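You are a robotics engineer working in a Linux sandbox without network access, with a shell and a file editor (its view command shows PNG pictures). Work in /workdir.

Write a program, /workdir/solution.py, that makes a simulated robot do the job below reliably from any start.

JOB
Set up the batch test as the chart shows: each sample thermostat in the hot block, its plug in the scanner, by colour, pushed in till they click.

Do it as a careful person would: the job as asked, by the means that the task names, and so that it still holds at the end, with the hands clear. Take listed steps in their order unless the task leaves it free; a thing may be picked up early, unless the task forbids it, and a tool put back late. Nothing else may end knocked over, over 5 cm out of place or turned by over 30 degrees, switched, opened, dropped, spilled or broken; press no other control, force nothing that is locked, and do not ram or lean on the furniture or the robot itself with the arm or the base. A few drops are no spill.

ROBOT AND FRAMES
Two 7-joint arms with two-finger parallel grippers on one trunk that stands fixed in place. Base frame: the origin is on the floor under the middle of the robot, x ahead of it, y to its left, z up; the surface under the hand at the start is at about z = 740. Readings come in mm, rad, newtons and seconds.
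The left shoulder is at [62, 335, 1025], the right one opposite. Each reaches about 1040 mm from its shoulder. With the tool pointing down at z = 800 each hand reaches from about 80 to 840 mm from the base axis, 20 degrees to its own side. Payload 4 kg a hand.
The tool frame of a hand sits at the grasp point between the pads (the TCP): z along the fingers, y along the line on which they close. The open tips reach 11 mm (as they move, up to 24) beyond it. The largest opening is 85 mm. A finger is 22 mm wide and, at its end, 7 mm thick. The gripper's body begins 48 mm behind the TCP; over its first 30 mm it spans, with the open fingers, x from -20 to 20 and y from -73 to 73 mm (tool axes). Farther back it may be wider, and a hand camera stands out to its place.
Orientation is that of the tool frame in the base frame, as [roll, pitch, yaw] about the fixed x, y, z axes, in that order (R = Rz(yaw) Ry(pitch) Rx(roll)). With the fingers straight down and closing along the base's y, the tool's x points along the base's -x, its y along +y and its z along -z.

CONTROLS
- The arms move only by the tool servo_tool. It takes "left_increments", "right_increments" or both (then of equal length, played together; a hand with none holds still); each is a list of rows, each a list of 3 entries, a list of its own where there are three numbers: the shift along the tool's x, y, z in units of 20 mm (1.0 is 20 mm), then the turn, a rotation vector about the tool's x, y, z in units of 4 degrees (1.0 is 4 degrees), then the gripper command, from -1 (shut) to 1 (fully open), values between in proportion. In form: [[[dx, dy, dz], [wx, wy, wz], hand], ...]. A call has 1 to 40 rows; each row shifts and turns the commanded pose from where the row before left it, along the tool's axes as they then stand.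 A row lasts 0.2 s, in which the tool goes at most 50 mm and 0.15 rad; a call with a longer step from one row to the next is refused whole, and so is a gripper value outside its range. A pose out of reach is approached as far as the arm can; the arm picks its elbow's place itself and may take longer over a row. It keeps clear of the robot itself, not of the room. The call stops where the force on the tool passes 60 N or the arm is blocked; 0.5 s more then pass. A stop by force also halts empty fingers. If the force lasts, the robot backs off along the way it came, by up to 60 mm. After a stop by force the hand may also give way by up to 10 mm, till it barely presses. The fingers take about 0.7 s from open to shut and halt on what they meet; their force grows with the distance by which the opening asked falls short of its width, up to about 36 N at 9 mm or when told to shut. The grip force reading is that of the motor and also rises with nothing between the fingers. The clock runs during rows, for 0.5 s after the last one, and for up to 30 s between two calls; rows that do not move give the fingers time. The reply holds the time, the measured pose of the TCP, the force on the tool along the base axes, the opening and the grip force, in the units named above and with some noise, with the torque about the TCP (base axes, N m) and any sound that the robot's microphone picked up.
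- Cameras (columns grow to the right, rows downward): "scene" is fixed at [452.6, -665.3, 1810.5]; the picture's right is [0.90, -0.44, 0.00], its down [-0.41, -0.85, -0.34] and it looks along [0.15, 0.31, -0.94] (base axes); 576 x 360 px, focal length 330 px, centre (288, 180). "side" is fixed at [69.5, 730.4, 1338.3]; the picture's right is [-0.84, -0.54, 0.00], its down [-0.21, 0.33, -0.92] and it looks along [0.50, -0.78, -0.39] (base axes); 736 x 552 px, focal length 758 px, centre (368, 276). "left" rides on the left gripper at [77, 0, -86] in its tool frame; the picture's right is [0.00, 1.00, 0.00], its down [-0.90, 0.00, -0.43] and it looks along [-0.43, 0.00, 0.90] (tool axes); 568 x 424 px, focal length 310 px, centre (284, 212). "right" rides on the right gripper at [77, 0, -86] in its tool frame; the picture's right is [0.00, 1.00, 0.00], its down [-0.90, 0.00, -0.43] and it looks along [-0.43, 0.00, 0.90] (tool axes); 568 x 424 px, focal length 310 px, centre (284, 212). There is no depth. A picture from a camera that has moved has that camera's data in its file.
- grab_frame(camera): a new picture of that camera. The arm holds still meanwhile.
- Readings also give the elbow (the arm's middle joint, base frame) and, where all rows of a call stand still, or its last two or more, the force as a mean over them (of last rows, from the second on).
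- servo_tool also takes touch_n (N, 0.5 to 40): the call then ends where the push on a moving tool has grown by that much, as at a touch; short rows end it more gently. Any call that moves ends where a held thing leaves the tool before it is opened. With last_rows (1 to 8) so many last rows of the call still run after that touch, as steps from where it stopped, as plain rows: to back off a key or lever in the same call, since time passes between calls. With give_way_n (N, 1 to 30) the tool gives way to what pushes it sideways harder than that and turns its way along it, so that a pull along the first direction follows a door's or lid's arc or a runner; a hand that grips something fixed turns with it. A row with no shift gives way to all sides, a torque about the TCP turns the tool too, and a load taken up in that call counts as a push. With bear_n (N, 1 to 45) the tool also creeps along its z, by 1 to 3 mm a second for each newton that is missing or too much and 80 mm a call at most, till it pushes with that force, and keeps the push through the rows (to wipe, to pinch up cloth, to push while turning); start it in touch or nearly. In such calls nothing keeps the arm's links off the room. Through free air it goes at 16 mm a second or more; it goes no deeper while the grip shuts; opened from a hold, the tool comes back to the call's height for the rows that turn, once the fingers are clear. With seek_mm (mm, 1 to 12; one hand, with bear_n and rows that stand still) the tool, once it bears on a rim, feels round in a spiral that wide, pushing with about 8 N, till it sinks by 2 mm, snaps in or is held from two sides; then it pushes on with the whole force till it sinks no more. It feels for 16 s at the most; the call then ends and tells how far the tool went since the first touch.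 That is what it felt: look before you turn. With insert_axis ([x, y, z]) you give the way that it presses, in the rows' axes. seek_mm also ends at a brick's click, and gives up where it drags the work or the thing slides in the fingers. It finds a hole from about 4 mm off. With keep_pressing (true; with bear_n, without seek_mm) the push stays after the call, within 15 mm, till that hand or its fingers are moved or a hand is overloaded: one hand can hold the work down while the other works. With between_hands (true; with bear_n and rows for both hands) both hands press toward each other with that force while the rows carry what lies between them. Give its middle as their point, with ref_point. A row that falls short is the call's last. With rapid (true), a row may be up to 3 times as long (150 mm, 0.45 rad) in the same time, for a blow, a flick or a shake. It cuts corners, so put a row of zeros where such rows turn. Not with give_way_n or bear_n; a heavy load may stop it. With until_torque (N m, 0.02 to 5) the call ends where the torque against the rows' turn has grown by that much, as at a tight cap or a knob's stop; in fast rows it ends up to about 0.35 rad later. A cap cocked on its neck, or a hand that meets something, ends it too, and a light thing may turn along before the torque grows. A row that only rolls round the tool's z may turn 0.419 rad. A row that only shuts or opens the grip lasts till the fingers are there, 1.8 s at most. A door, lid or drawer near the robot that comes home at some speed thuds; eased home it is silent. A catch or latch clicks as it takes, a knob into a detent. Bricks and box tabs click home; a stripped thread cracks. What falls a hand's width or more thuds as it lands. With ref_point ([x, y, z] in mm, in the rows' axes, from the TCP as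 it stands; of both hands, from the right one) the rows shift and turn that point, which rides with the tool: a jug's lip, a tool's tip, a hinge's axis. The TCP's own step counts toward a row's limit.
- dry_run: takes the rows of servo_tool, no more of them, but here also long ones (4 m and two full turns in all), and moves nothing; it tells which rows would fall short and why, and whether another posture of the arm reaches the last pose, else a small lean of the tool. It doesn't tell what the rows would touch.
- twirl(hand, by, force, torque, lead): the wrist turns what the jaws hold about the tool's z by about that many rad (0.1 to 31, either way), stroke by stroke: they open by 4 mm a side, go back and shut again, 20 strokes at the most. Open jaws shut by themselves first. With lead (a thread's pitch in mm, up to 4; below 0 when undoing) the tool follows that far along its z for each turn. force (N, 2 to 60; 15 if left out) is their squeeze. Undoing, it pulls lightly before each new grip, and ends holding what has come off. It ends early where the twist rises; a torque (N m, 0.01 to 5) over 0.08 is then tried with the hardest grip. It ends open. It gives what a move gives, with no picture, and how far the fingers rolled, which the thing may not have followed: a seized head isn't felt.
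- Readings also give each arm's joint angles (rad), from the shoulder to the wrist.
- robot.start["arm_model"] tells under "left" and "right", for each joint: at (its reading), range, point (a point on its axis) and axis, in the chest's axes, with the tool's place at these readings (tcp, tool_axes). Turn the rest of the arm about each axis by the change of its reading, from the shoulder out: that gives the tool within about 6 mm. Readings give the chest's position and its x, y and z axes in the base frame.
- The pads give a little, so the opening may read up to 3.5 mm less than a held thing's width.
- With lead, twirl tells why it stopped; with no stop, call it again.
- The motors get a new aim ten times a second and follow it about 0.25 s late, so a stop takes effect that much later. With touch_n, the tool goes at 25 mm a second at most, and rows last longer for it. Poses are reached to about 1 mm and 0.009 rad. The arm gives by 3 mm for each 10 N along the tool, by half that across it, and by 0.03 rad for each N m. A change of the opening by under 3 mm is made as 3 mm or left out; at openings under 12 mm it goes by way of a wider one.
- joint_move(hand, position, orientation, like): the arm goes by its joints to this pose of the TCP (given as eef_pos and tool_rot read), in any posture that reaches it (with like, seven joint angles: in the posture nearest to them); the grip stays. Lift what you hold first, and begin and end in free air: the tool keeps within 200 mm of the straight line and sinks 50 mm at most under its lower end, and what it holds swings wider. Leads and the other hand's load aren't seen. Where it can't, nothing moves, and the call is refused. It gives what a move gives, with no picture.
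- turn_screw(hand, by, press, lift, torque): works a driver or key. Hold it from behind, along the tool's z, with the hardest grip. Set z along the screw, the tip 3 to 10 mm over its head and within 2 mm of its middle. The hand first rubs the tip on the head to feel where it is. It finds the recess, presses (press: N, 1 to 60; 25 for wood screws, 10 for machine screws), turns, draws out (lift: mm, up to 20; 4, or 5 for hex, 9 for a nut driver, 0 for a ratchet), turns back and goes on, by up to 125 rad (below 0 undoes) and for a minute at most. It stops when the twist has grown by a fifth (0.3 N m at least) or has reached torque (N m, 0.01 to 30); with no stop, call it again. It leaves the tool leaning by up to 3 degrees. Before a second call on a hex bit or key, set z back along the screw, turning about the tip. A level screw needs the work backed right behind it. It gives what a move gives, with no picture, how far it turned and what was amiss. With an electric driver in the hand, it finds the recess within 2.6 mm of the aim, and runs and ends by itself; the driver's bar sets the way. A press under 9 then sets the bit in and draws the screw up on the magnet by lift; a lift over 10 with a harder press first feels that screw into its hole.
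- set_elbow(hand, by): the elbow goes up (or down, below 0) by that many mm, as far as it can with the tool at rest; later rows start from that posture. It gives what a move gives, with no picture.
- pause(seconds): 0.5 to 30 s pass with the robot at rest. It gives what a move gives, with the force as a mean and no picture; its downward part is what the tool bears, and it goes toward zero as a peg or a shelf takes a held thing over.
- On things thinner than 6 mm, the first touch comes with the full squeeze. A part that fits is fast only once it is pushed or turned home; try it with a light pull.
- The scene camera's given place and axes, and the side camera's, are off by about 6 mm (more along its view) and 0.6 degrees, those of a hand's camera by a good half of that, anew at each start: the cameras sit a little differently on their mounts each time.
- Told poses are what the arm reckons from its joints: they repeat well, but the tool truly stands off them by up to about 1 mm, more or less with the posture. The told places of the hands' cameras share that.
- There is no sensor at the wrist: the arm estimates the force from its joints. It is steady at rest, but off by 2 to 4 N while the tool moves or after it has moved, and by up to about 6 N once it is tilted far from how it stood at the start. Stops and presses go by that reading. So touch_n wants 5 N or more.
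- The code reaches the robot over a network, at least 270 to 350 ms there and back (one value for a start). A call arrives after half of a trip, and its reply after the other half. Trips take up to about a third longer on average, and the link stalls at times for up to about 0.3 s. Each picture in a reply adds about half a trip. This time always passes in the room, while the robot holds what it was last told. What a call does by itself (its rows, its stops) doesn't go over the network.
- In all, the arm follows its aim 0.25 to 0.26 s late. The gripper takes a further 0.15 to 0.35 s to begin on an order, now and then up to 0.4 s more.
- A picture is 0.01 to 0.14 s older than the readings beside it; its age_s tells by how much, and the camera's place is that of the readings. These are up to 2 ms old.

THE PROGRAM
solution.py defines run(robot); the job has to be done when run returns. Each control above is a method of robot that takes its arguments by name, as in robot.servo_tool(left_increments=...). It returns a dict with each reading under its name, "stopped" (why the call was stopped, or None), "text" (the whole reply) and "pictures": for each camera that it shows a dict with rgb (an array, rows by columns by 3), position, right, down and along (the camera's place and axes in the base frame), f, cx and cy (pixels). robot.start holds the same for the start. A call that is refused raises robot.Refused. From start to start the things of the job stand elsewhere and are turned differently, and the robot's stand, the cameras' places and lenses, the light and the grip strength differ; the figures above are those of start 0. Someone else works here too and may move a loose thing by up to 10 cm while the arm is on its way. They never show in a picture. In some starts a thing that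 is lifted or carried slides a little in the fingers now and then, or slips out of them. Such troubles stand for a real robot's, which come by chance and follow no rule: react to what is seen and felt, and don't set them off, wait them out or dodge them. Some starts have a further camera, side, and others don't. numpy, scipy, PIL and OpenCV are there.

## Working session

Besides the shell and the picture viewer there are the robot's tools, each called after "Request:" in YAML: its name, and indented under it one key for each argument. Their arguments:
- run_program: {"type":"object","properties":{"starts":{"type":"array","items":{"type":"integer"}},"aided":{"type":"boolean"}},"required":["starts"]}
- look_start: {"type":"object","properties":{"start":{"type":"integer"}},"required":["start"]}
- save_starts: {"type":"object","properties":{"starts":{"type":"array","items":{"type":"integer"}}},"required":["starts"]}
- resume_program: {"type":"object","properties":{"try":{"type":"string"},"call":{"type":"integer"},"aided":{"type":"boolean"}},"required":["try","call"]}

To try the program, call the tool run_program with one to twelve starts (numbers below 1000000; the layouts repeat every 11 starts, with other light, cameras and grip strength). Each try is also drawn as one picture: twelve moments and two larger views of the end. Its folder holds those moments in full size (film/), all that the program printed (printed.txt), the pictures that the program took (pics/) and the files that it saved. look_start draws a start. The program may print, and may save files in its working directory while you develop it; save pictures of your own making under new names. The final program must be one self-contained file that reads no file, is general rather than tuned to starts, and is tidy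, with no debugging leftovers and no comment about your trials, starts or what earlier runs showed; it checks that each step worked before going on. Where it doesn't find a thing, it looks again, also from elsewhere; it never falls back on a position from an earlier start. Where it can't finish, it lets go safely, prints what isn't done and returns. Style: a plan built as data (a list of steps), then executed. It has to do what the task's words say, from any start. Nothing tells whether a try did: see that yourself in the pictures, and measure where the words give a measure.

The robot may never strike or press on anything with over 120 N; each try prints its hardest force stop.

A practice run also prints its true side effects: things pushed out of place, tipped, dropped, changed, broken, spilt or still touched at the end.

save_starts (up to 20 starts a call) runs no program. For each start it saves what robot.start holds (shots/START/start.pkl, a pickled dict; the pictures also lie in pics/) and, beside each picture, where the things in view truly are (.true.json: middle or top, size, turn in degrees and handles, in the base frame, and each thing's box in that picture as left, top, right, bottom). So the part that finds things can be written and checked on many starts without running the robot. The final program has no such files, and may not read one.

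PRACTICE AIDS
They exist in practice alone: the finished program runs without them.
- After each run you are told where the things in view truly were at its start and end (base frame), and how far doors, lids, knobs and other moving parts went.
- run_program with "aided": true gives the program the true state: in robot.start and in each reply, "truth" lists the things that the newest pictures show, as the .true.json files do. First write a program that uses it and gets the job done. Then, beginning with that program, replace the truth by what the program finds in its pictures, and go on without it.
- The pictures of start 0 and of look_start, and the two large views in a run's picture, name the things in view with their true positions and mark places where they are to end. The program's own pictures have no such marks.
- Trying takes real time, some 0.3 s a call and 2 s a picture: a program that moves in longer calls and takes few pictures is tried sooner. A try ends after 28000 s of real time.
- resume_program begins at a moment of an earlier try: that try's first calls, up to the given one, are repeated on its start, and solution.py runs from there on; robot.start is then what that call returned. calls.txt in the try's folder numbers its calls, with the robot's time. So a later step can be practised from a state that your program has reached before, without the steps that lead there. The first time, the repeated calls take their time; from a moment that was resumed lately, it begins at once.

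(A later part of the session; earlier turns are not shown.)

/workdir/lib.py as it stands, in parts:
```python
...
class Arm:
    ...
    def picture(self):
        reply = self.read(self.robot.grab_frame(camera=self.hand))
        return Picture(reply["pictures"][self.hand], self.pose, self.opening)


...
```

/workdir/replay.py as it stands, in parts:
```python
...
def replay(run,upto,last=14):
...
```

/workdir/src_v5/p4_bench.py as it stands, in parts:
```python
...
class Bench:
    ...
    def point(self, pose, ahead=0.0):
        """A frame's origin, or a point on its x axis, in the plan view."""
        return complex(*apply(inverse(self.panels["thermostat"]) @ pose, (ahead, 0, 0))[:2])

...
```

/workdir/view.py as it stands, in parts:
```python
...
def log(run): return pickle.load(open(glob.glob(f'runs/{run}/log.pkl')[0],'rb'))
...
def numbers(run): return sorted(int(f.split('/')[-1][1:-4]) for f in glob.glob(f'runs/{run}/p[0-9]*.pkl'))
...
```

View /workdir/v/a.png

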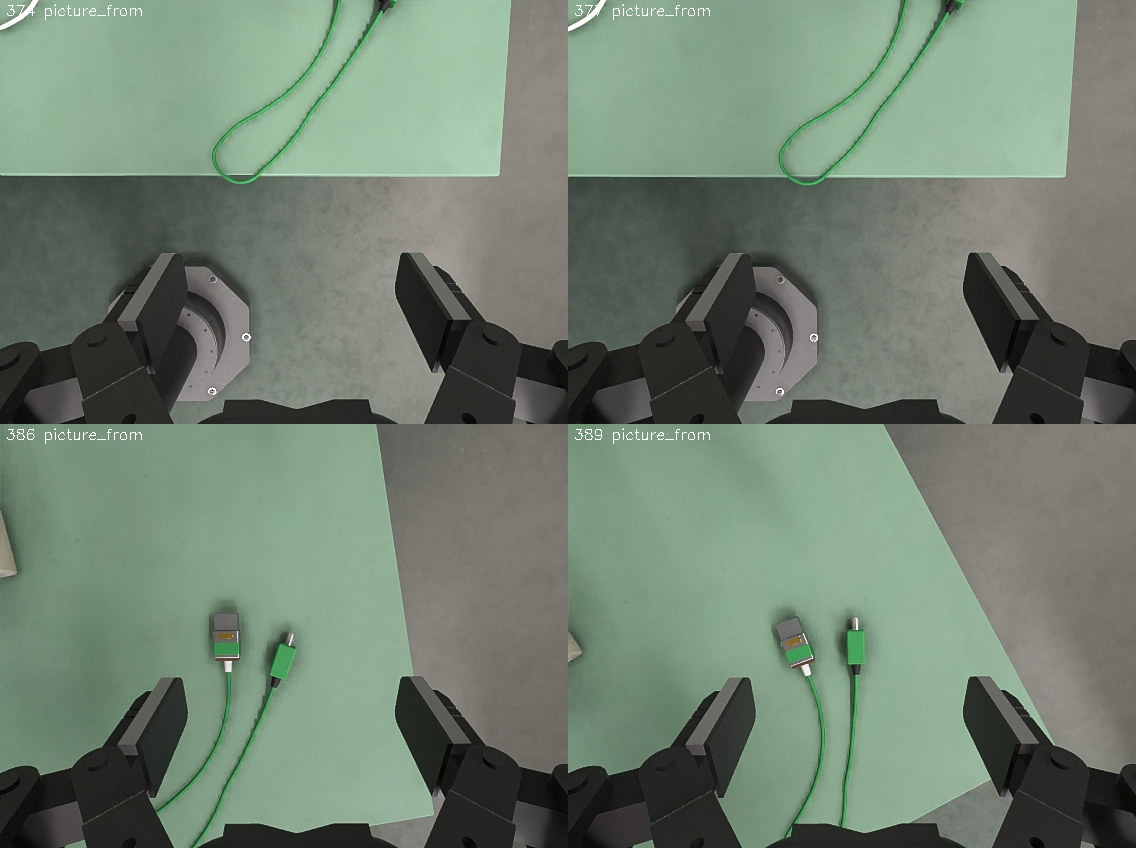

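```bash
cd /workdir && cat src/p4_bench.py
```

```text
# ----------------------------------------------------------------------------- what is known of the bench

HOVER = 85.0               # height of the last look above a grasp
CARRY_HEIGHTS = (62.0, 130.0)
SHIFT_HEIGHT = 18.0
SLIDING_PRESS = 2.5        # fingers that aim this far under an end's top press on it with a few newtons
APPROACH_GAP = 7.0         # between a nose and the panel before it is pushed in
SLACK_SPAN = 320.0         # a cord whose two boots are nearer together than this hangs slack
PATIENCE = 11.0            # the highest cost of a grip that is tried before the end is brought to a better place
PIVOT = 14.0               # an end gripped askew turns about a point this far behind the front of its body
# Ways to a better place (held by the body, pressed from above, pulled by the cord), with how unsure each one is.
DETOURS = {"shift": 0.0, "slide": 1.5, "draw": 2.0}

# The fingers shut at tool, from opening to width; what they then hold has the frame held.
Grip = namedtuple("Grip", "cost tool opening width held")
# That frame is led through poses, after which the lead is expected to lie along chain.
Route = namedtuple("Route", "cost poses chain")
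# The action is "take_home", or one of DETOURS.
Move = namedtuple("Move", "action hand name grip route")
# A cord of this colour meets a lead after a share of its length, and lies on top of it or not.
Crossing = namedtuple("Crossing", "share colour on_top")


def block_distance(points, low, high):
    """Distance of each point from a block that lies along the axes."""
    return np.linalg.norm(np.maximum(np.maximum(np.subtract(low, points), np.subtract(points, high)), 0), axis=-1)


def end_outline(kind):
    """Points on the body, nose and boot of an end."""
    shape = SHAPES[kind]
    body = corners(np.linspace(-shape.length, 0, 6), np.linspace(-0.5, 0.5, 4) * shape.width,
                   np.array([-0.3, 0.5]) * shape.height)
    nose = corners((shape.nose / 2, shape.nose), np.array([-1, 0, 1]) * (8 if kind == "thermostat" else 2), (2,))
    return np.vstack([body, nose, corners((-shape.length - 4, -shape.length - 8), (-2, 2), (2,))])


OUTLINES = {kind: end_outline(kind) for kind in KINDS}


def fingers_at(pose, front, bottom, tilt, width):
    """The tool's pose with the fingers shut to a width about a level frame's x axis.

    Their foremost corners lie at x = front, their lowest ones at z = bottom."""
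    rotation = hand_down(yaw_of(pose), tilt)
    tips = apply(pose, (front - 11 * np.cos(tilt), 0, bottom + 11 * np.sin(tilt)))
    return frame(tips - tip_reach(width) * rotation[:, 2], rotation)


def carried(grip, poses):
    """The tool's poses that bring what it holds to these poses."""
    return [pose @ inverse(grip.held) @ grip.tool for pose in poses]


class Bench:
    """Where the boxes, the ends and the cords were last seen."""

    def __init__(self, hot_block):
        self.panels = both_panels(hot_block)
        self.ends, self.plugged, self.courses = {}, set(), {}
        self.beneath = {name: set() for name in NAMES}         # the cords that an end is known to lie on top of
        self.cells = np.where(np.vectorize(off_boxes)(PLAN_VIEW) == PLAN_VIEW, UNSEEN, BARE)

    def place(self, point, z=0.0, yaw=0.0):
        """A level frame at a point of the plan view."""
        return self.panels["thermostat"] @ level_frame(point.real, point.imag, z, yaw)

    def point(self, pose, ahead=0.0):
        """A frame's origin, or a point on its x axis, in the plan view."""
        return complex(*apply(inverse(self.panels["thermostat"]) @ pose, (ahead, 0, 0))[:2])

    def heading(self, pose):
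        return yaw_of(inverse(self.panels["thermostat"]) @ pose)

    def socket(self, name):
        return socket_frame(self.panels[name[1]], name[1], name[0])

    def pose_of(self, name):
        """Where an end is, or None if that is not known."""
        return self.socket(name) if name in self.plugged else self.ends[name].pose if name in self.ends else None

    def note(self, picture):
        """Take in a picture; returns the loose ends that it shows well, by name."""
        solids = [box_corners(self.panels[kind], kind, 1.0) for kind in KINDS]
        solids += [end_corners(self.socket(name), name[1]) for name in self.plugged]
        scene = Scene(picture, self.panels["thermostat"], solids)
        found = scene.find_ends([name for name in NAMES if name not in self.plugged])
        found = {name: end for name, end in found.items()
                 if self.room(end.pose[None, :3, 3]) > 0 and inland(self.point(end.pose, -10)) > -20}
        for name, end in list(self.ends.items()):
            if scene.shows(end_corners(end.pose, name[1]), picture.focal, 5):
                del self.ends[name]
        plain = {name: end for name, end in found.items() if scene.shows(end_top(end.pose, name[1]), picture.focal, 20)}
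        for name, end in found.items():
            if end.score + 0.25 * (name in plain) > self.ends.get(name, end._replace(score=0)).score:
                self.ends[name] = end
        for name, end in plain.items():
            self.beneath[name] = {colour for colour in COLOURS if not scene.lies_over(colour, end)}
        seen, cells = scene.cords([*found.values(), *self.ends.values()])
        self.cells[seen] = cells[seen]
        self.cells[(cells == BARE) & (inland(PLAN_VIEW) < 0)] = UNSEEN
        self.courses.clear()
        return plain

    def foresee(self, name, chain):
        """Take a lead to lie along a chain that begins at the named end, until a picture tells better."""
        index = COLOURS.index(name[0])
        self.cells[self.cells == index] = BARE
        self.cells.flat[cell_at(evenly(chain[2:-2], 600))] = index
        for colours in self.beneath.values():
            colours.discard(name[0])
        for one, points in ((name, chain), (partner(name), chain[::-1])):
            pose = self.pose_of(one)
            if one not in self.plugged and (pose is None or abs(self.point(pose) - points[0]) > 10):
                self.ends[one], self.beneath[one] = self.end_along(one, points), set(COLOURS)
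        self.courses.clear()

    def end_along(self, name, chain):
        """The end that a chain begins with, as a guess."""
        return End(name, self.place(chain[0], SHAPES[name[1]].height / 2, np.angle(chain[0] - chain[2])), 0.0)

    def course(self, name):
        """A lead's chain from the named end on."""
        if name not in self.courses:
            first, last = sorted((name, partner(name)), key=lambda one: (one not in self.plugged, one not in self.ends))
            start, goal = self.pose_of(first), self.pose_of(last)
            path = follow_cord(self.cells, name[0], self.point(start, -BOOT - 3),
                               None if goal is None else self.point(goal, -BOOT - 3))
            cord = ndimage.uniform_filter1d(path, 5, mode="nearest")
            if goal is None and inland(cord[-1]) < 10 < inland(cord[0]):         # the rest hangs over the edge
                cord = cord[:np.flatnonzero(inland(cord) > 10)[-1] + 1]
                rest = max(LINK * (LINKS - 5) - length_of(cord), 10)
                cord = np.append(cord, cord[-1] - rest * (1 if cord[-1].real < BENCH_FRONT + 15 else 1j))
            cord = evenly(cord, LINKS - 4)
            front = cord[-1] + BOOT * np.exp(1j * np.angle(cord[-1] - cord[-3])) if goal is None else self.point(goal)
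            chain = np.concatenate([evenly([self.point(start), cord[0]], 3)[:2], cord, evenly([cord[-1], front], 3)[1:]])
            self.courses[first], self.courses[last] = chain, chain[::-1]
        return self.courses[name]

    def crossings(self, name, colours):
        """Where cords of these colours meet a lead.  Of two that cross, the lower one is seen cut in two."""
        line, found = evenly(self.course(name), 140), []
        for colour in set(colours) - {name[0]}:
            gaps = distances(line, self.cords([colour]))
            for k in np.flatnonzero((gaps < 4) & (gaps == ndimage.minimum_filter1d(gaps, 7)) & (inland(line) > 5)):
                row, column = np.unravel_index(cell_at(line[k]), PLAN_VIEW.shape)
                cells = self.cells[row - 8:row + 9, column - 8:column + 9]
                own, other = (cells == COLOURS.index(one) for one in (name[0], colour))
                if other.sum() > 12:
                    found.append(Crossing(k / len(line), colour, len(blobs(own, 4)) > len(blobs(other, 4))))
        return found

    def loose(self, but):
        """The colours of the leads that have a loose end, but for one."""
        return {name[0] for name in self.ends} - {but}

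    def cords(self, colours):
        """The points of the plan view that have a cord of one of these colours on them."""
        return PLAN_VIEW[np.isin(self.cells, [COLOURS.index(colour) for colour in colours])]

    def middles(self, colour):
        """The middles of the loose ends that are not of this colour."""
        return np.array([self.point(end.pose, -8) for name, end in self.ends.items() if name[0] != colour])

    def room(self, points):
        """How far the nearest of these points is from a box, the chart or an end that is plugged in."""
        least = np.inf
        for kind, box in BOXES.items():
            local = apply(inverse(self.panels[kind]), points)
            least = min(least, block_distance(local, (0, -box.half_width, 0), (box.depth, box.half_width, BOX_HEIGHT)).min())
            low = local[(local[:, 2] < BOX_HEIGHT) & (local[:, 0] > -70)]
            for name in self.plugged if len(low) else ():
                if name[1] == kind:
                    y, half = socket_frame(np.eye(4), kind, name[0])[1, 3], SHAPES[kind].width / 2
                    least = min(least, block_distance(low, (-BOOT - 2, y - half, 35), (0, y + half, SOCKET_HEIGHT + 6)).min())
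        local = apply(inverse(self.panels["thermostat"]), points)
        local[:, 0] -= 0.45 * np.maximum(local[:, 2] - 100, 0)
        return min(least, block_distance(local, (125, -375, 0), (500, 95, 380)).min())

    def hand_room(self, tools, opening):
        """The least room of the hand in these poses."""
        return min(self.room(apply(tool, hand_points(round(opening)))) for tool in tools)

    def in_sight(self, tool, points):
        """Whether nothing fixed stands between the camera of a hand and these points."""
        camera = apply(tool, CAMERA_MOUNT)
        return self.room(np.vstack([points + (camera - points) * share for share in np.linspace(0.05, 1, 30)])) > 1.5


# ----------------------------------------------------------------------------- choosing moves

class Planner(Bench):
    """Works out how to take each end, which way to carry it, and what that would do to the others."""

    def things_near(self, point, name, by_cord):
        """Points, with weights, on the cords and loose ends round a point, but for what is to be gripped."""
        parts = [(apply(end.pose, OUTLINES[other[1]]), 2.0) for other, end in self.ends.items()
                 if (other != name or by_cord) and abs(self.point(end.pose) - point) < 90]
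        for colour in set(COLOURS) - {name[0] if by_cord else None}:
            cord = self.cords([colour])
            cord = cord[np.abs(cord - point) < 70]
            heights = np.full(len(cord), 3.2)
            for other in self.plugged:         # a cord sinks to the bench only some way from its socket
                if other[0] == colour:
                    heights = np.maximum(heights, SOCKET_HEIGHT - 0.4 * np.abs(cord - self.point(self.socket(other), -BOOT)))
            parts.append((apply(self.panels["thermostat"], np.column_stack([cord.real, cord.imag, heights])), 0.25))
        return np.vstack([points for points, _ in parts]), np.concatenate([np.full(len(points), weight) for points, weight in parts])

    @staticmethod
    def clutter(things, grip):
        """How much of these things the fingers would meet as they come down and shut."""
        points, weights = things
        x, y, z = apply(inverse(grip.tool), points).T
        depth = tip_reach(grip.opening) - z
        lean = np.maximum(depth, 0) * np.hypot(*grip.tool[:2, 2]) / -grip.tool[2, 2]
        return weights[(x > -12.5) & (x < 12.5 + lean) & (depth > -0.6)
                       & (np.abs(y) > grip.width / 2 - 2) & (np.abs(y) < grip.opening / 2 + 11 + 0.4 * depth)].sum()

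    def ranked(self, grips, things):
        """Those of some grips that keep the hand off the boxes, with the clutter added to their cost, best first."""
        grips = [grip._replace(cost=grip.cost + self.clutter(things, grip)) for grip in grips
                 if self.hand_room([grip.tool], grip.opening) > 4]
        return sorted(grips, key=lambda grip: grip.cost)

    def covering(self, end):
        """The colours of the other cords that may lie over an end's body."""
        found = set()
        for colour in set(COLOURS) - {end.name[0]} - self.beneath[end.name]:
            local = (self.cords([colour]) - self.point(end.pose, -13)) * np.exp(-1j * self.heading(end.pose))
            sides = local.imag[(np.abs(local.real) < 16) & (np.abs(local.imag) < 18)]
            if min(np.sum(sides > 6), np.sum(sides < -6)) > 3:
                found.add(colour)
        return found

    def pinning(self, name):
        """The colours of the loose leads that lie on what would be lifted with an end."""
        share = 1.0 if partner(name) in self.plugged else 0.6
        line, loose = evenly(self.course(name), 140)[:int(140 * share)], self.loose(name[0])
        found = {crossing.colour for crossing in self.crossings(name, loose) if crossing.on_top and crossing.share < share}
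        found |= {other[0] for other, end in self.ends.items()
                  if nearest(self.point(end.pose, -10), line) < 9 and name[0] not in self.covering(end)}
        return (found | self.covering(self.ends[name]) if name in self.ends else found) & loose

    def grips(self, end):
        """Ways to take an end across its body, from behind, so that it can be plugged in."""
        shape, covered, options = SHAPES[end.name[1]], bool(self.covering(end)), []
        swings = (0, 20, -20, 40, -40) if end.name[1] == "plug" else (0, 20, -20)      # a wide body would not turn square
        for swing, tilt, gap in itertools.product(swings, range(15, 50, 5), (7, 4)):
            held = end.pose @ level_frame(-PIVOT, 0, 0, np.radians(swing)) @ frame((PIVOT, 0, 0))
            opening = 2 * (np.abs(apply(inverse(held) @ end.pose, OUTLINES[end.name[1]])[:, 1]).max() + gap)
            for rise in (0.8, 4.0) if tilt <= 25 and not swing else (0.8,):        # the higher grip passes over cords on the bench
                tool = fingers_at(held, -3, rise - shape.height / 2, np.radians(tilt), shape.width)
                cost = abs(tilt - 20) / 5 + (swing != 0) * (3 + abs(swing) / 8) + (7 - gap) / 2 + (rise > 1) * 1.5
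                if swing == 0 or tilt <= 35:
                    options.append(Grip(cost + 12 * covered, tool, opening, shape.width, held))
< truncated lines 256-288 >
...(self.heading(held)) / 2
            options.append(Grip(cost, fingers_at(held, 17, -1.5, np.radians(tilt), 0), 24 + abs(swing) / 5, 0, held))
        return self.ranked(options, self.things_near(chain[link], name, True))

    def crowding(self, colour, chain):
        """How ill the end that a chain begins with would lie for being taken, from 0 upward."""
        middle = (chain[0] + chain[1]) / 2
        return (3 * ramp(self.room(self.place(middle, 10)[None, :3, 3]), 85, 15) ** 2 + max(60 - inland(middle), 0) / 20
                + ramp(nearest(middle, self.middles(colour)), 55, 25) + 0.7 * ramp(nearest(middle, chain[6:]), 35, 12)
                + ramp(nearest(middle, self.cords(set(COLOURS) - {colour})), 40, 12))

    def disturbance(self, colour, shapes, heights):
        """How much a part of a lead that is dragged through these shapes would upset the loose things."""
        moving = np.abs(np.diff(shapes, axis=0)) > 3
        grounded = np.arange(shapes.shape[1]) * LINK >= 1.2 * np.reshape(heights, (-1, 1))
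        swept = shapes[1:][moving & grounded]
        cost = sum(ramp(nearest(middle, swept), 18, 8) + ramp(nearest(middle, shapes[-1]), 32, 12)
                   for middle in self.middles(colour))
        trail = shapes[1:, -1][moving[:, -1]]
        return (cost + ramp(nearest(trail, self.middles(colour)), 35, 15)
                + 0.7 * ramp(nearest(trail, self.cords(set(COLOURS) - {colour})), 14, 4))

    def route(self, name, poses):
        """What comes of leading a loose end through these poses, to rest at the last one."""
        colour, start, chain = name[0], self.ends[name].pose, self.course(name)
        way, anchored = between([start] + poses, 15, 0.4), partner(name) in self.plugged
        shapes = drag(chain[2:], [self.point(step, -BOOT) for step in way], anchored)
        cost = self.disturbance(colour, shapes, [step[2, 3] - start[2, 3] for step in way])
        after = np.concatenate([[self.point(poses[-1]), self.point(poses[-1], -BOOT / 2)], shapes[-1]])
        if anchored:
            anchor = apply(self.socket(partner(name)), (-BOOT, 0, 0))
            spans = [np.linalg.norm(apply(step, (-BOOT, 0, 0)) - anchor) for step in way]
            return Route(cost + (max(spans + [SLACK_SPAN]) - max(spans[0], SLACK_SPAN)) / 8, poses, after)
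        trailed = abs(after[-1] - chain[-1])
        cost += 0.7 * ramp(nearest(after[-1], after[:-7]), 32, 12)
        return Route(cost + ramp(trailed, 10, 40) * (0.3 + self.crowding(colour, after[::-1])) + trailed / 300, poses, after)

    def reaches(self, hand, grip, poses):
        """Whether a hand can come down for a grip and lead what it holds through these poses."""
        return in_reach(hand, [shifted(grip.tool, (0, 0, HOVER + 40)), grip.tool] + carried(grip, poses))

    # ------------------------------------------------------------------ taking an end home

    def ways_home(self, name, pose):
        """Ways of an end from the bench, along a lane in front of the boxes, into its socket, as (cost, poses)."""
        start, yaw, socket = self.point(pose), self.heading(pose), self.socket(name)
        goal, middle = self.point(socket), -BOX_SPACING / 2
        outward = 20 * np.sign(start.imag - middle) * (abs(start.imag - middle) > 270)
        lanes = (-120, -75, -170) if abs(start.imag - goal.imag) > 150 else (-70, -110)
        for lane, height in itertools.product(lanes, CARRY_HEIGHTS):
            poses = [self.place(start, CARRY_HEIGHTS[0], yaw)]
            if start.real > -60 or abs(start.imag - goal.imag) > 150:
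                aside = complex(lane, start.imag + (outward if start.real > -40 else 0.35 * (goal - start).imag))
                poses += [self.place((3 * start + aside) / 4, height, yaw), self.place(aside, height, yaw)]
            poses += [self.place(goal + lane, height), self.place(goal - 50, CARRY_HEIGHTS[0]), socket]
            doubles_back = start.real > 0          # low over its own cord, it would throw a loop in it
            yield 0.05 * lanes.index(lane) + 0.2 * (doubles_back != (height > CARRY_HEIGHTS[0])), poses

    def routes_home(self, name):
        """The routes home of a loose end, the one that does least harm first."""
        routes = [(cost, self.route(name, poses)) for cost, poses in self.ways_home(name, self.ends[name].pose)]
        return sorted((route._replace(cost=route.cost + cost) for cost, route in routes), key=lambda route: route.cost)

    def move_home(self, name, hands):
        """The best way to carry a loose end to its socket, or None."""
        end, beyond = self.ends[name], self.socket(name) @ frame((12, 0, 0))
        options = itertools.product([] if end.on_edge else self.grips(end), self.routes_home(name), hands)
        for grip, route, hand in sorted(options, key=lambda o: o[0].cost + 6 * o[1].cost + 2 * hands.index(o[2])):
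            if self.reaches(hand, grip, route.poses + [beyond]):
                return Move("take_home", hand, name, grip, route)
        return None

    def within_grasp(self, end, hands):
        """Whether a hand could take an end square from where it lies, and bring it home."""
        for hand, tilt, (_, poses) in itertools.product(hands, (15, 25, 35), self.ways_home(end.name, end.pose)):
            grip = Grip(0, fingers_at(end.pose, -3, -4, np.radians(tilt), 18), 32, 18, end.pose)
            if self.hand_room([grip.tool], grip.opening) > 12 and self.reaches(hand, grip, poses):
                return True
        return False

    # ------------------------------------------------------------------ bringing an end to a better place

    def best_feasible(self, action, name, hands, options):
        """The best of these (route, grips) that a hand can do; one that leaves the end out of grasp counts as poor."""
        def rated(route):
            if self.within_grasp(self.end_along(name, route.chain), hands):
                return route
            return route._replace(cost=route.cost + 6 + abs(route.chain[0] - complex(-120, -BOX_SPACING / 2)) / 50)

        options = [(rated(route), grips) for route, grips in sorted(options, key=lambda option: option[0].cost)[:120]]
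        for route, grips in sorted(options, key=lambda option: option[0].cost):
            for grip, hand in itertools.product(grips, hands):
                if (self.reaches(hand, grip, route.poses)
                        and self.hand_room(between(carried(grip, route.poses), 30, 0.3), grip.opening) > 4):
                    return Move(action, hand, name, grip, route)
        return None

    def move_by_body(self, action, name, hands):
        """The best way to shift or slide an end to where a hand can take it properly, or None."""
        end, chain, lifted = self.ends[name], self.course(name), action == "shift"
        grips = self.shifting_grips(end) if lifted else self.sliding_grips(end)
        grips = [grip for grip in grips if grip.cost < 12 and any(self.reaches(hand, grip, []) for hand in hands)][:12]
        if not grips or end.on_edge or self.covering(end):
            return None
        start, z, routes = self.point(end.pose, -PIVOT), SHAPES[name[1]].height / 2 + 2.5 * lifted, []
        for distance, direction, turn in itertools.product((30, 55, 80, 110), range(0, 360, 30), (0, 35, -35) if lifted else (0,)):
            goal = start + distance * np.exp(1j * np.radians(direction))
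            down = self.place(goal, z, self.heading(end.pose) + np.radians(turn)) @ frame((PIVOT, 0, 0))
            if inland(goal) > 30 and self.room(end_corners(down, name[1])) > 20:
                route = self.route(name, [shifted(pose, (0, 0, SHIFT_HEIGHT * lifted)) for pose in (end.pose, down)] + [down])
                after = route.chain
                slack = max(abs(chain[2] - chain[8]) - abs(after[2] - chain[8]), 0)          # it would lie in a loop
                kink = abs(np.angle((after[0] - after[2]) / (after[2] - after[6])))
                cost = distance / 100 + slack / 40 + kink / 2 + 1.5 * self.crowding(name[0], after)
                if not lifted:
                    cost += 3 * ramp(nearest(evenly([start, goal], 9)[1:], self.cords(set(COLOURS) - {name[0]})), 16, 6)
                routes.append(route._replace(cost=route.cost + cost))
        return self.best_feasible(action, name, hands, [(route, grips) for route in routes])

    def move_to_topple(self, name, hands):
        """The best way to brush an end that stands on its edge over with the shut fingers, or None."""
        end, options = self.ends[name], []
        for side in (1, -1) if end.on_edge else ():
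            route = self.route(name, [end.pose @ frame((0, side * y, 0)) for y in (0, 32, 32)])
            grips = [grip for grip in self.sliding_grips(end, -20 * side) if grip.cost < 12][:20]
            options += [(route._replace(cost=route.cost + self.crowding(name[0], route.chain) + grips[0].cost / 3), grips)] if grips else []
        return self.best_feasible("slide", name, hands, options)

    def pulls(self, name, grip, link):
        """Routes for a pinched link of a lead's chain that let the named end trail to a free place."""
        colour, chain, anchored = name[0], self.course(name), partner(name) in self.plugged
        across = {crossing.colour for crossing in self.crossings(name, COLOURS) if crossing.on_top}
        tether = length_of(chain[link:-2]) - 15 if anchored else np.inf
        for x, y in itertools.product((-70, -105, -140, -175), range(-200, 201, 50)):
            goal = complex(x, chain[link].imag + y)
            way = evenly([chain[link], goal], int(abs(goal - chain[link]) / 15) + 2)[1:]
            ahead, behind = drag(chain[link::-1], way, False), drag(chain[link:], way, anchored)
            after = np.concatenate([ahead[-1, ::-1], behind[-1, 1:]])
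            if abs(after[0] - chain[0]) > 35 and abs(goal - chain[-3]) < tether and inland(goal) > 50 and goal.imag < 440:
                cost = len(way) / 25 + link / 20 + abs(np.angle(after[0] - after[2])) / 4 + 1.5 * self.crowding(colour, after)
                cost += self.disturbance(colour, ahead, 0) + self.disturbance(colour, behind, 0)
                cost += ramp(abs(after[-1] - chain[-1]), 10, 40) * self.crowding(colour, after[::-1])
                cost += sum((6 if other in across else 0.5) * ramp(nearest(way, self.cords([other])), 25, 12)
                            for other in set(COLOURS) - {colour})
                turn = wrap(2 * (np.angle(after[link - 3] - goal) - self.heading(grip.held))) / 2      # along the trailing cord
                yaw = self.heading(grip.held) + np.clip(turn, -0.8, 0.8)
                poses = [shifted(grip.held, (0, 0, SHIFT_HEIGHT)), self.place(goal, SHIFT_HEIGHT, yaw), self.place(way[-2:][0], 3, yaw)]
                yield Route(cost, poses, after)

    def hauls(self, name, grip, link):
        """Routes for a link pinched at the bench's edge: up till the hanging end has come over, then down sideways."""
        chain, yaw = self.course(name), self.heading(grip.held)
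        top, free = chain[min(link + 14, LINKS - 2)], length_of(chain[:link + 1]) + 25
        inward, height = np.exp(1j * np.angle(top - chain[link])), np.sqrt(max(free ** 2 - 140 ** 2, 60 ** 2))
        for side in (1, -1):
            goal = top - (80 + 0.5j * side * height) * inward
            after = np.append(evenly([top - 140 * inward, goal], link + 1), evenly([goal, chain[-1]], LINKS - link)[1:])
            poses = [self.place(point, z, yaw) for point, z in ((chain[link + 2], 50), (top, height), (goal, 18), (goal, 3))]
            yield Route(self.crowding(name[0], after) + ramp(nearest(goal, self.middles(name[0])), 80, 30), poses, after)

    def move_by_cord(self, name, hands):
        """The best way to draw an end by its cord to where a hand can take it, or None."""
        chain, cord, options = self.course(name), self.cords([name[0]]), []
        hangs, edge = inland(chain[0]) < -20, np.argmax(inland(chain) > 15)
        for link in range(edge, min(edge + 3, LINKS - 8)) if hangs else range(4, LINKS - 8):
            strays = cord[distances(cord, evenly(chain[link - 4:link + 5], 60)) > 7]          # a loop would catch a finger
            if inland(chain[link]) > 15 and nearest(chain[link], cord) < 3 and np.sum(np.abs(strays - chain[link]) < 32) < 6:
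                grips = (grip for grip in self.pinches(name, chain, link) if any(self.reaches(hand, grip, []) for hand in hands))
                for grip in itertools.islice(grips, 1):
                    options += [(route, [grip]) for route in (self.hauls if hangs else self.pulls)(name, grip, link) if grip.cost < 8]
        return self.best_feasible("draw", name, hands, options)

    # ------------------------------------------------------------------ what to do next

    def next_move(self, name, hands, tried):
        """The move for an end, given the actions tried on it so far: home if it lies well, else to a better place."""
        if name not in self.ends:
            return None if self.pose_of(partner(name)) is None else self.move_by_cord(name, hands)
        home = self.move_home(name, hands)
        patience = max(PATIENCE + 5 * sum(map(tried.count, DETOURS)) - 12 * tried.count("take_home"), 4)
        if home is not None and home.grip.cost <= patience:
            return home
        detours = [self.move_by_body("shift", name, hands), self.move_by_body("slide", name, hands),
                   self.move_to_topple(name, hands), self.move_by_cord(name, hands)]
        return min(filter(None, detours), default=home,
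                   key=lambda move: DETOURS[move.action] + 1.5 * tried.count(move.action) + move.route.cost + move.grip.cost / 3)

    def untimeliness(self, colour):
        """How ill it suits to take up a lead while the other loose ones lie where they do."""
        names = [name for name in self.ends if name[0] == colour]
        if not names:
            return 20.0
        chain, pins = self.course(names[0]), set().union(*map(self.pinning, names))
        sockets = np.array([self.point(self.socket((colour, kind))) for kind in KINDS])
        overhung = sum(ramp(nearest(middle, np.subtract.outer(sockets, (20, 45, 70))), 75, 25) for middle in self.middles(colour))
        in_front = np.mean((chain.real < 0) & (np.abs(chain.imag + BOX_SPACING / 2) < BOX_SPACING))
        remote = nearest(-0.5j * BOX_SPACING, chain) / 300         # the near ones lie in the way of the far ones
        return 3 * len(pins) + overhung - 8 * in_front + remote + min(self.routes_home(name)[0].cost for name in names)

    def awkwardness(self, name, hands):
        """How ill it suits to begin a lead with this end."""
        if name not in self.ends:
            return -1.0            # it has to be hauled in while the other end is still free
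        home = self.move_home(name, hands)
        return self.routes_home(name)[0].cost + (1.5 if home is None else min(home.grip.cost, 20) / 20)
```

```bash
cd /workdir && cat replay.py; sed -n 250,292p src/p4_bench.py; cat > t21.py <<'EOF'
from replay import *
import sys
for n in (34,37,40,150,179,300,370,374):
    try:
        b = replay('029_start53', n)
        b = b[0] if isinstance(b, tuple) else b
        b = getattr(b,'bench',b)
        print(n, {k[0][0]+k[1][0]:(np.round(b.point(e.pose)), round(e.score,2)) for k,e in b.ends.items() if k[0] in ('green','white')})
    except Exception as e: print(n, 'err', e)
EOF
python t21.py
```

```text
"""rebuild the bench of a run at a picture"""
from view import *
def replay(run,upto,last=14):
    L=log(run); ns=[n for n in numbers(run) if n<=upto]; b=None
    for n in ns:
        pic,p=picture(run,n,L)
        if 'job' not in p or 'calibrate' in p['names'] or 'carry' in p['names']: continue
        if b is None: b=bench_of(p)
        b.panels=p['job']['panels']; b.plugged=set(p['job']['plugged']); b.ends={k:End(*v) for k,v in p['job']['ends'].items()}
        b.note(pic)
    return b
            opening = 2 * (np.abs(apply(inverse(held) @ end.pose, OUTLINES[end.name[1]])[:, 1]).max() + gap)
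            for rise in (0.8, 4.0) if tilt <= 25 and not swing else (0.8,):        # the higher grip passes over cords on the bench
                tool = fingers_at(held, -3, rise - shape.height / 2, np.radians(tilt), shape.width)
                cost = abs(tilt - 20) / 5 + (swing != 0) * (3 + abs(swing) / 8) + (7 - gap) / 2 + (rise > 1) * 1.5
                if swing == 0 or tilt <= 35:
                    options.append(Grip(cost + 12 * covered, tool, opening, shape.width, held))
        return self.ranked(options, self.things_near(self.point(end.pose), end.name, False))

    def shifting_grips(self, end):
        """Ways to take an end only to move it: across from either side, or from its nose to its back."""
        shape, options = SHAPES[end.name[1]], []
        for (x, swing), tilt, gap in itertools.product(((0, 0), (-shape.length, np.pi)), (12, 25, 35, 45, 55), (7, 4)):
            tool = fingers_at(end.pose @ level_frame(x, 0, 0, swing), -3, 0.8 - shape.height / 2, np.radians(tilt), shape.width)
            options.append(Grip(tilt / 25 + (7 - gap) / 2, tool, shape.width + 2 * gap, shape.width, end.pose))
        length = shape.nose + shape.length
        for side, (tilt, front) in itertools.product((1, -1), ((12, 9), (12, 4), (25, 8), (35, 9), (0, 17))):
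            middle = end.pose @ level_frame(shape.nose - length / 2, 0, 0, side * np.pi / 2)
            tool = fingers_at(middle, front, 0.8 - shape.height / 2, np.radians(tilt), length)
            options.append(Grip(tilt / 25 + abs(9 - front) / 10, tool, length + 16, length, end.pose))
        return self.ranked(options, self.things_near(self.point(end.pose), end.name, False))

    def sliding_grips(self, end, beside=0):
        """Ways to set the shut fingers on top of an end, or beside its top; that needs little room and allows any lean."""
        tips, options = corners((-11, 11), (-7.5, 7.5), (tip_reach(0),)), []
        top = apply(end.pose, (-10, beside, SHAPES[end.name[1]].height / 2 - (1.5 if beside else SLIDING_PRESS)))
        for (tilt, aside), yaw, spin in itertools.product(((0, 0), (0, 9), (15, 0), (30, 0), (45, 0)), range(0, 360, 45), (0, 90, -90)):
            lean = self.place(0j, 0, np.radians(yaw))
            rotation = hand_down(yaw_of(lean), np.radians(tilt)) @ rot(2, np.radians(spin))
            lowest = tips[tips @ rotation[2] < (tips @ rotation[2]).min() + 0.5].mean(0)
            tool = frame(top + aside * lean[:3, 0] - rotation @ lowest, rotation)
            options.append(Grip(tilt / 8 + aside / 12 + abs(spin) / 200 + abs(self.heading(tool)) / 4, tool, 0, 0, end.pose))
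        return self.ranked(options, self.things_near(self.point(end.pose), end.name, bool(beside)))

    def pinches(self, name, chain, link):
        """Ways to pinch a lead's cord at a point of its chain."""
        along, options = np.angle(chain[link - 1] - chain[link + 1]), []
        for swing, flip, tilt in itertools.product((0, 25, -25, 50, -50), (0, 180), (10, 25, 40)):
            held = self.place(chain[link], 0, along + np.radians(swing + flip))
            cost = abs(swing) / 20 + tilt / 25 + abs(self.heading(held)) / 2
            options.append(Grip(cost, fingers_at(held, 17, -1.5, np.radians(tilt), 0), 24 + abs(swing) / 5, 0, held))
        return self.ranked(options, self.things_near(chain[link], name, True))

    def crowding(self, colour, chain):
34 {'wt': (np.complex128(-110-415j), np.float64(0.81)), 'wp': (np.complex128(-89-454j), np.float64(0.86)), 'gp': (np.complex128(-78-581j), np.float64(0.88)), 'gt': (np.complex128(-68-537j), np.float64(0.82))}
37 {'wt': (np.complex128(-110-415j), np.float64(0.81)), 'wp': (np.complex128(-89-454j), np.float64(0.86)), 'gp': (np.complex128(-78-581j), np.float64(0.88)), 'gt': (np.complex128(-68-537j), np.float64(0.82))}
40 {'wt': (np.complex128(-110-415j), np.float64(0.81)), 'wp': (np.complex128(-89-454j), np.float64(0.86)), 'gp': (np.complex128(-78-581j), np.float64(0.88)), 'gt': (np.complex128(-68-537j), np.float64(0.82))}
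150 {'gp': (np.complex128(-79-580j), np.float64(0.88)), 'gt': (np.complex128(-69-537j), np.float64(0.82)), 'wt': (np.complex128(-109-415j), np.float64(0.91)), 'wp': (np.complex128(-89-453j), np.float64(0.77))}
179 {'gp': (np.complex128(-79-580j), np.float64(0.88)), 'gt': (np.complex128(-69-537j), np.float64(0.82)), 'wt': (np.complex128(-110-416j), np.float64(0.97)), 'wp': (np.complex128(-89-455j), np.float64(0.84))}
300 {'gp': (np.complex128(-79-580j), np.float64(0.88))}
370 {'gp': (np.complex128(-79-580j), np.float64(0.88))}
374 {'gp': (np.complex128(-79-580j), np.float64(0.88))}
```

```bash
cd /workdir && cat > t21.py <<'EOF'
from replay import *
run='029_start53'
L=log(run); b=None
for n in [n for n in numbers(run) if 179<=n<=300]:
    pic,p=picture(run,n,L)
    if 'job' not in p: continue
    print(n, p['names'][-3:] if not isinstance(p['names'],str) else p['names'][-40:], ('green','thermostat') in p['job']['ends'])
EOF
python t21.py; sed -n 1,324p src/p2_ends.py | grep -n "def shows" -A22
```

```text
179 ['confirm', 'line_up', 'plug_in'] True
188 ['take_home', 'perform', 'plug_in'] True
203 ['depths', 'depth', 'plug_in'] True
206 ['confirm', 'line_up', 'plug_in'] True
209 ['confirm', 'line_up', 'plug_in'] True
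218 ['take_home', 'perform', 'plug_in'] True
232 ['depths', 'depth', 'plug_in'] True
237 ['look_at', 'examine', 'connect'] False
240 ['confirm', 'line_up', 'free'] False
254 ['draw', 'perform', 'free'] False
257 ['look_at', 'examine', 'connect'] False
260 ['confirm', 'line_up', 'plug_in'] False
269 ['take_home', 'perform', 'plug_in'] False
284 ['depths', 'depth', 'plug_in'] False
287 ['look_at', 'examine', 'connect'] False
290 ['confirm', 'line_up', 'plug_in'] False
299 ['take_home', 'perform', 'plug_in'] False
93:    def shows(self, points, reach, margin):
94-        """Whether all these points are in plain view, inside a margin of pixels and no farther from the camera than reach."""
95-        pixels = self.picture.project(points)
96-        return (self.picture.inside(pixels, margin).all() and sample(self.hidden.astype(np.float32), pixels).max() == 0
97-                and np.linalg.norm(points - self.picture.pose[:3, 3], axis=1).max() < reach)
98-
99-    def evidence(self, surface, colour):
100-        """A map from -1 (not that surface) over 0 (unknown) to 1 (that surface)."""
101-        key = (surface, colour if surface in ("paint", "cord", "clear") else None)
102-        if key not in self.cache:
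103-            paint = self.maps[colour]
104-            if surface == "cord":
105-                values = cv2.dilate(paint, np.ones((3, 3), np.uint8))
106-            elif surface == "clear":
107-                values = 1 - np.maximum(paint, self.maps["white"])
108-            else:
109-                values = paint if surface == "paint" else self.maps[surface]
110-            self.cache[key] = np.where(self.hidden, 0, 2 * values - 1).astype(np.float32)
111-        return self.cache[key]
112-
113-    def likeness(self, model, colour, poses):
114-        """How well an end at each of these poses explains the picture, 1 at best."""
115-        total = np.zeros(len(poses))
```

```bash
cd /workdir && python view.py 029_start53 232 --raw; sed -n 60,98p src/p2_ends.py
```

```text
    box = BOXES[kind]
    return apply(panel, corners((-grow, box.depth + grow), (-box.half_width - grow, box.half_width + grow),
                                (0, BOX_HEIGHT + grow)))


def end_corners(pose, kind):
    """The corners of a block round an end, from its nose to its boot."""
    shape = SHAPES[kind]
    return apply(pose, corners((-BOOT - 1, shape.nose), (-shape.width / 2, shape.width / 2),
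                               (-shape.height / 2, shape.height / 2)))


def end_top(pose, kind):
    """Points on the top of an end's body that have to be in view to tell its place well."""
    shape = SHAPES[kind]
    return apply(pose, corners((2 - shape.length, -4), (3 - shape.width / 2, shape.width / 2 - 3), (shape.height / 2,)))


CELL = 1.5
GRID = np.dstack(np.meshgrid(np.arange(BENCH_FRONT - 70, 240, CELL), np.arange(BENCH_RIGHT - 60, 500, CELL), [0.0]))
PLAN_VIEW = GRID[..., 0] + 1j * GRID[..., 1]
BARE, UNSEEN = -1, -2      # a cell of the plan view holds one of these or the index of a cord's colour


class Scene:
    """What one picture shows; what the fingers and the given solids cover counts as unknown."""

    def __init__(self, picture, hot_block, solids=()):
        self.picture, self.hot_block = picture, hot_block
        self.maps = surface_maps(picture)
        self.hidden = picture.finger_mask() | picture.silhouette(solids, 1)
        self.cache = {}

    def shows(self, points, reach, margin):
        """Whether all these points are in plain view, inside a margin of pixels and no farther from the camera than reach."""
        pixels = self.picture.project(points)
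        return (self.picture.inside(pixels, margin).all() and sample(self.hidden.astype(np.float32), pixels).max() == 0
                and np.linalg.norm(points - self.picture.pose[:3, 3], axis=1).max() < reach)
```

View /workdir/v/a.png

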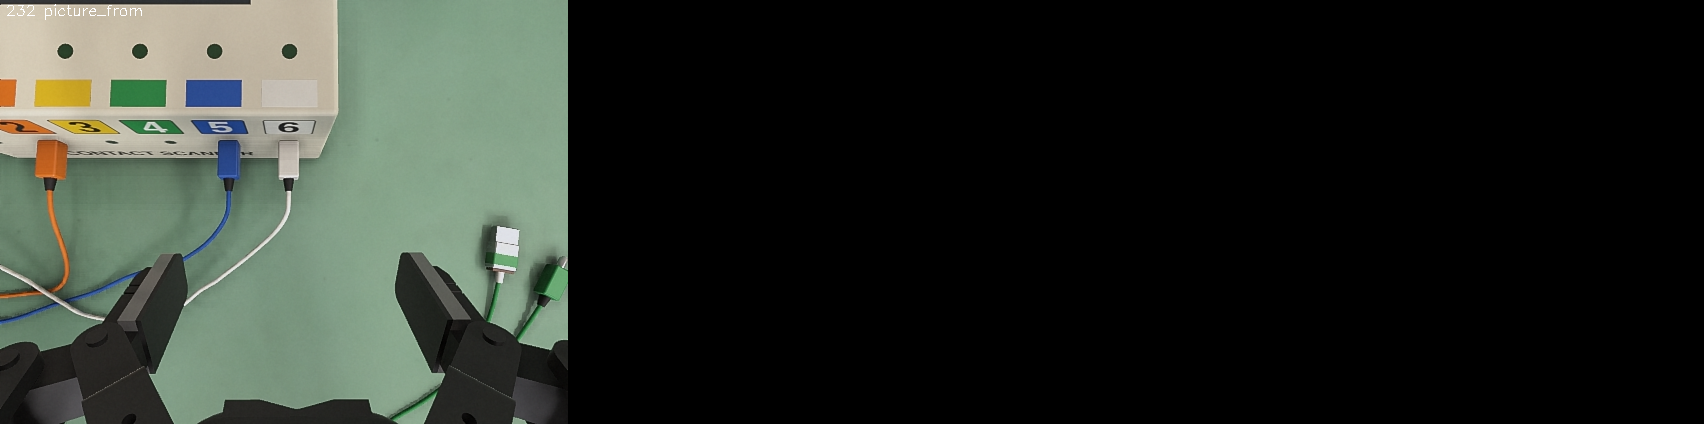

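```bash
cd /workdir && cat > t22.py <<'EOF'
import re,glob,collections,numpy as np
D=collections.defaultdict(list)
for f in sorted(glob.glob('runs/029_*/dev.txt')+glob.glob('runs/021_*/dev.txt')):
    for l in open(f):
        m=re.match(r" depths (\w+) (\{.*\})",l)
        if m:
            d=eval(m.group(2))
            for c,(x,s) in d.items():
                if s>0.13: D[m.group(1), len(d)>1].append((x,s,f[5:16],c))
for k,v in D.items():
    print(k, sorted(collections.Counter(x[0] for x in v).items()))
    print('   ', [x for x in v if x[0]<=-1.5][:12])
EOF
python t22.py; for r in runs/029_*; do echo -n "$(grep -c joint_move $r/calls.txt) "; done; grep -h "joint_move" runs/029_*/dev.txt | awk '{print $4}' | sed 's/.*\/\([a-z_]*\/[a-z_]*\)$/\1/' | sort | uniq -c; grep -h "in hand" runs/029_*/dev.txt runs/021_*/dev.txt | awk '$4<0.38' | head -20
```

```text
('plug', False) [(-1.75, 2), (-1.25, 1), (-1.0, 5), (-0.75, 16), (-0.5, 16), (-0.25, 38), (0.0, 24), (0.25, 17), (0.5, 12), (0.75, 3)]
    [(-1.75, 0.45, '029_start51', 'red'), (-1.75, 0.47, '029_start51', 'red')]
('thermostat', False) [(-5.25, 1), (-5.0, 2), (-4.75, 2), (-4.5, 3), (-4.25, 1), (-4.0, 2), (-3.75, 3), (-1.0, 4), (-0.75, 24), (-0.5, 35), (-0.25, 37), (0.0, 20), (0.25, 8), (0.5, 4), (1.0, 1)]
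    [(-4.5, 0.54, '021_start34', 'orange'), (-4.5, 0.53, '021_start34', 'orange'), (-4.0, 0.46, '021_start35', 'orange'), (-3.75, 0.47, '021_start35', 'orange'), (-4.5, 0.64, '021_start35', 'blue'), (-4.75, 0.63, '021_start35', 'blue'), (-4.25, 0.61, '021_start36', 'red'), (-4.0, 0.58, '021_start36', 'red'), (-3.75, 0.55, '021_start41', 'yellow'), (-3.75, 0.53, '021_start41', 'yellow'), (-4.75, 0.62, '029_start48', 'blue'), (-5.0, 0.61, '029_start48', 'blue')]
('thermostat', True) [(-1.75, 1), (-1.5, 1), (-1.25, 2), (-1.0, 13), (-0.75, 46), (-0.5, 96), (-0.25, 73), (0.0, 26)]
    [(-1.75, 0.55, '029_start47', 'red'), (-1.5, 0.56, '029_start47', 'red')]
('plug', True) [(-2.0, 2), (-1.5, 1), (-1.25, 7), (-1.0, 13), (-0.75, 46), (-0.5, 42), (-0.25, 58), (0.0, 38), (0.25, 22), (0.5, 25), (0.75, 5), (1.0, 1), (1.25, 1), (1.5, 1)]
    [(-1.5, 0.31, '021_start37', 'red'), (-2.0, 0.36, '029_start51', 'red'), (-2.0, 0.41, '029_start51', 'red')]
3 4 3 4 4 4 4 7 3 3 4      17 fly/swing_to
      4 line_up/swing_to
     22 park/swing_to
  in hand -1.75 0.35 13.3 [-0.8  0.  -1.3]
  in hand -0.5 0.37 13.3 [-1.   0.1  1.3]
  in hand 0.25 0.18 18.0 [-0.2 -0.4  0.9]
  in hand -0.5 -0.05 12.9 [-0.5  0.  -0.3]
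  in hand -0.25 0.37 12.9 [ 0.4 -0.6  1.8]
  in hand 0.0 0.32 13.3 [-1.2 -0.6  2.2]
  in hand 0.5 0.07 12.9 [-0.7 -0.5  0.2]
  in hand 0.25 0.16 17.9 [-1.1 -0.3  0.2]
  in hand 0.5 0.11 12.9 [-0.3  0.9 -0.3]
  in hand -0.25 0.22 18.0 [-1.1 -0.5 -0.9]
  in hand 0.75 0.07 12.7 [-0.2 -0.1  0.6]
  in hand -0.25 0.15 18.0 [-0.6  0.3  2.1]
  in hand 0.25 0.28 12.7 [-3.1 -1.1  0.2]
  in hand 1.75 0.33 18.4 [-0.8 -1.9  0.7]
  in hand -0.25 0.35 12.9 [ 0.6 -0.6  1.9]
  in hand 0.25 0.12 12.9 [ 1.7 -1.9  1.7]
  in hand -0.5 0.1 17.9 [ 0.  -1.3  0.7]
  in hand 0.25 0.37 12.9 [-0.9 -0.3  1.4]
  in hand -0.5 0.35 13.2 [-0.4  0.   0.3]
  in hand -0.5 0.04 12.8 [-1.6 -0.6  0.1]
```

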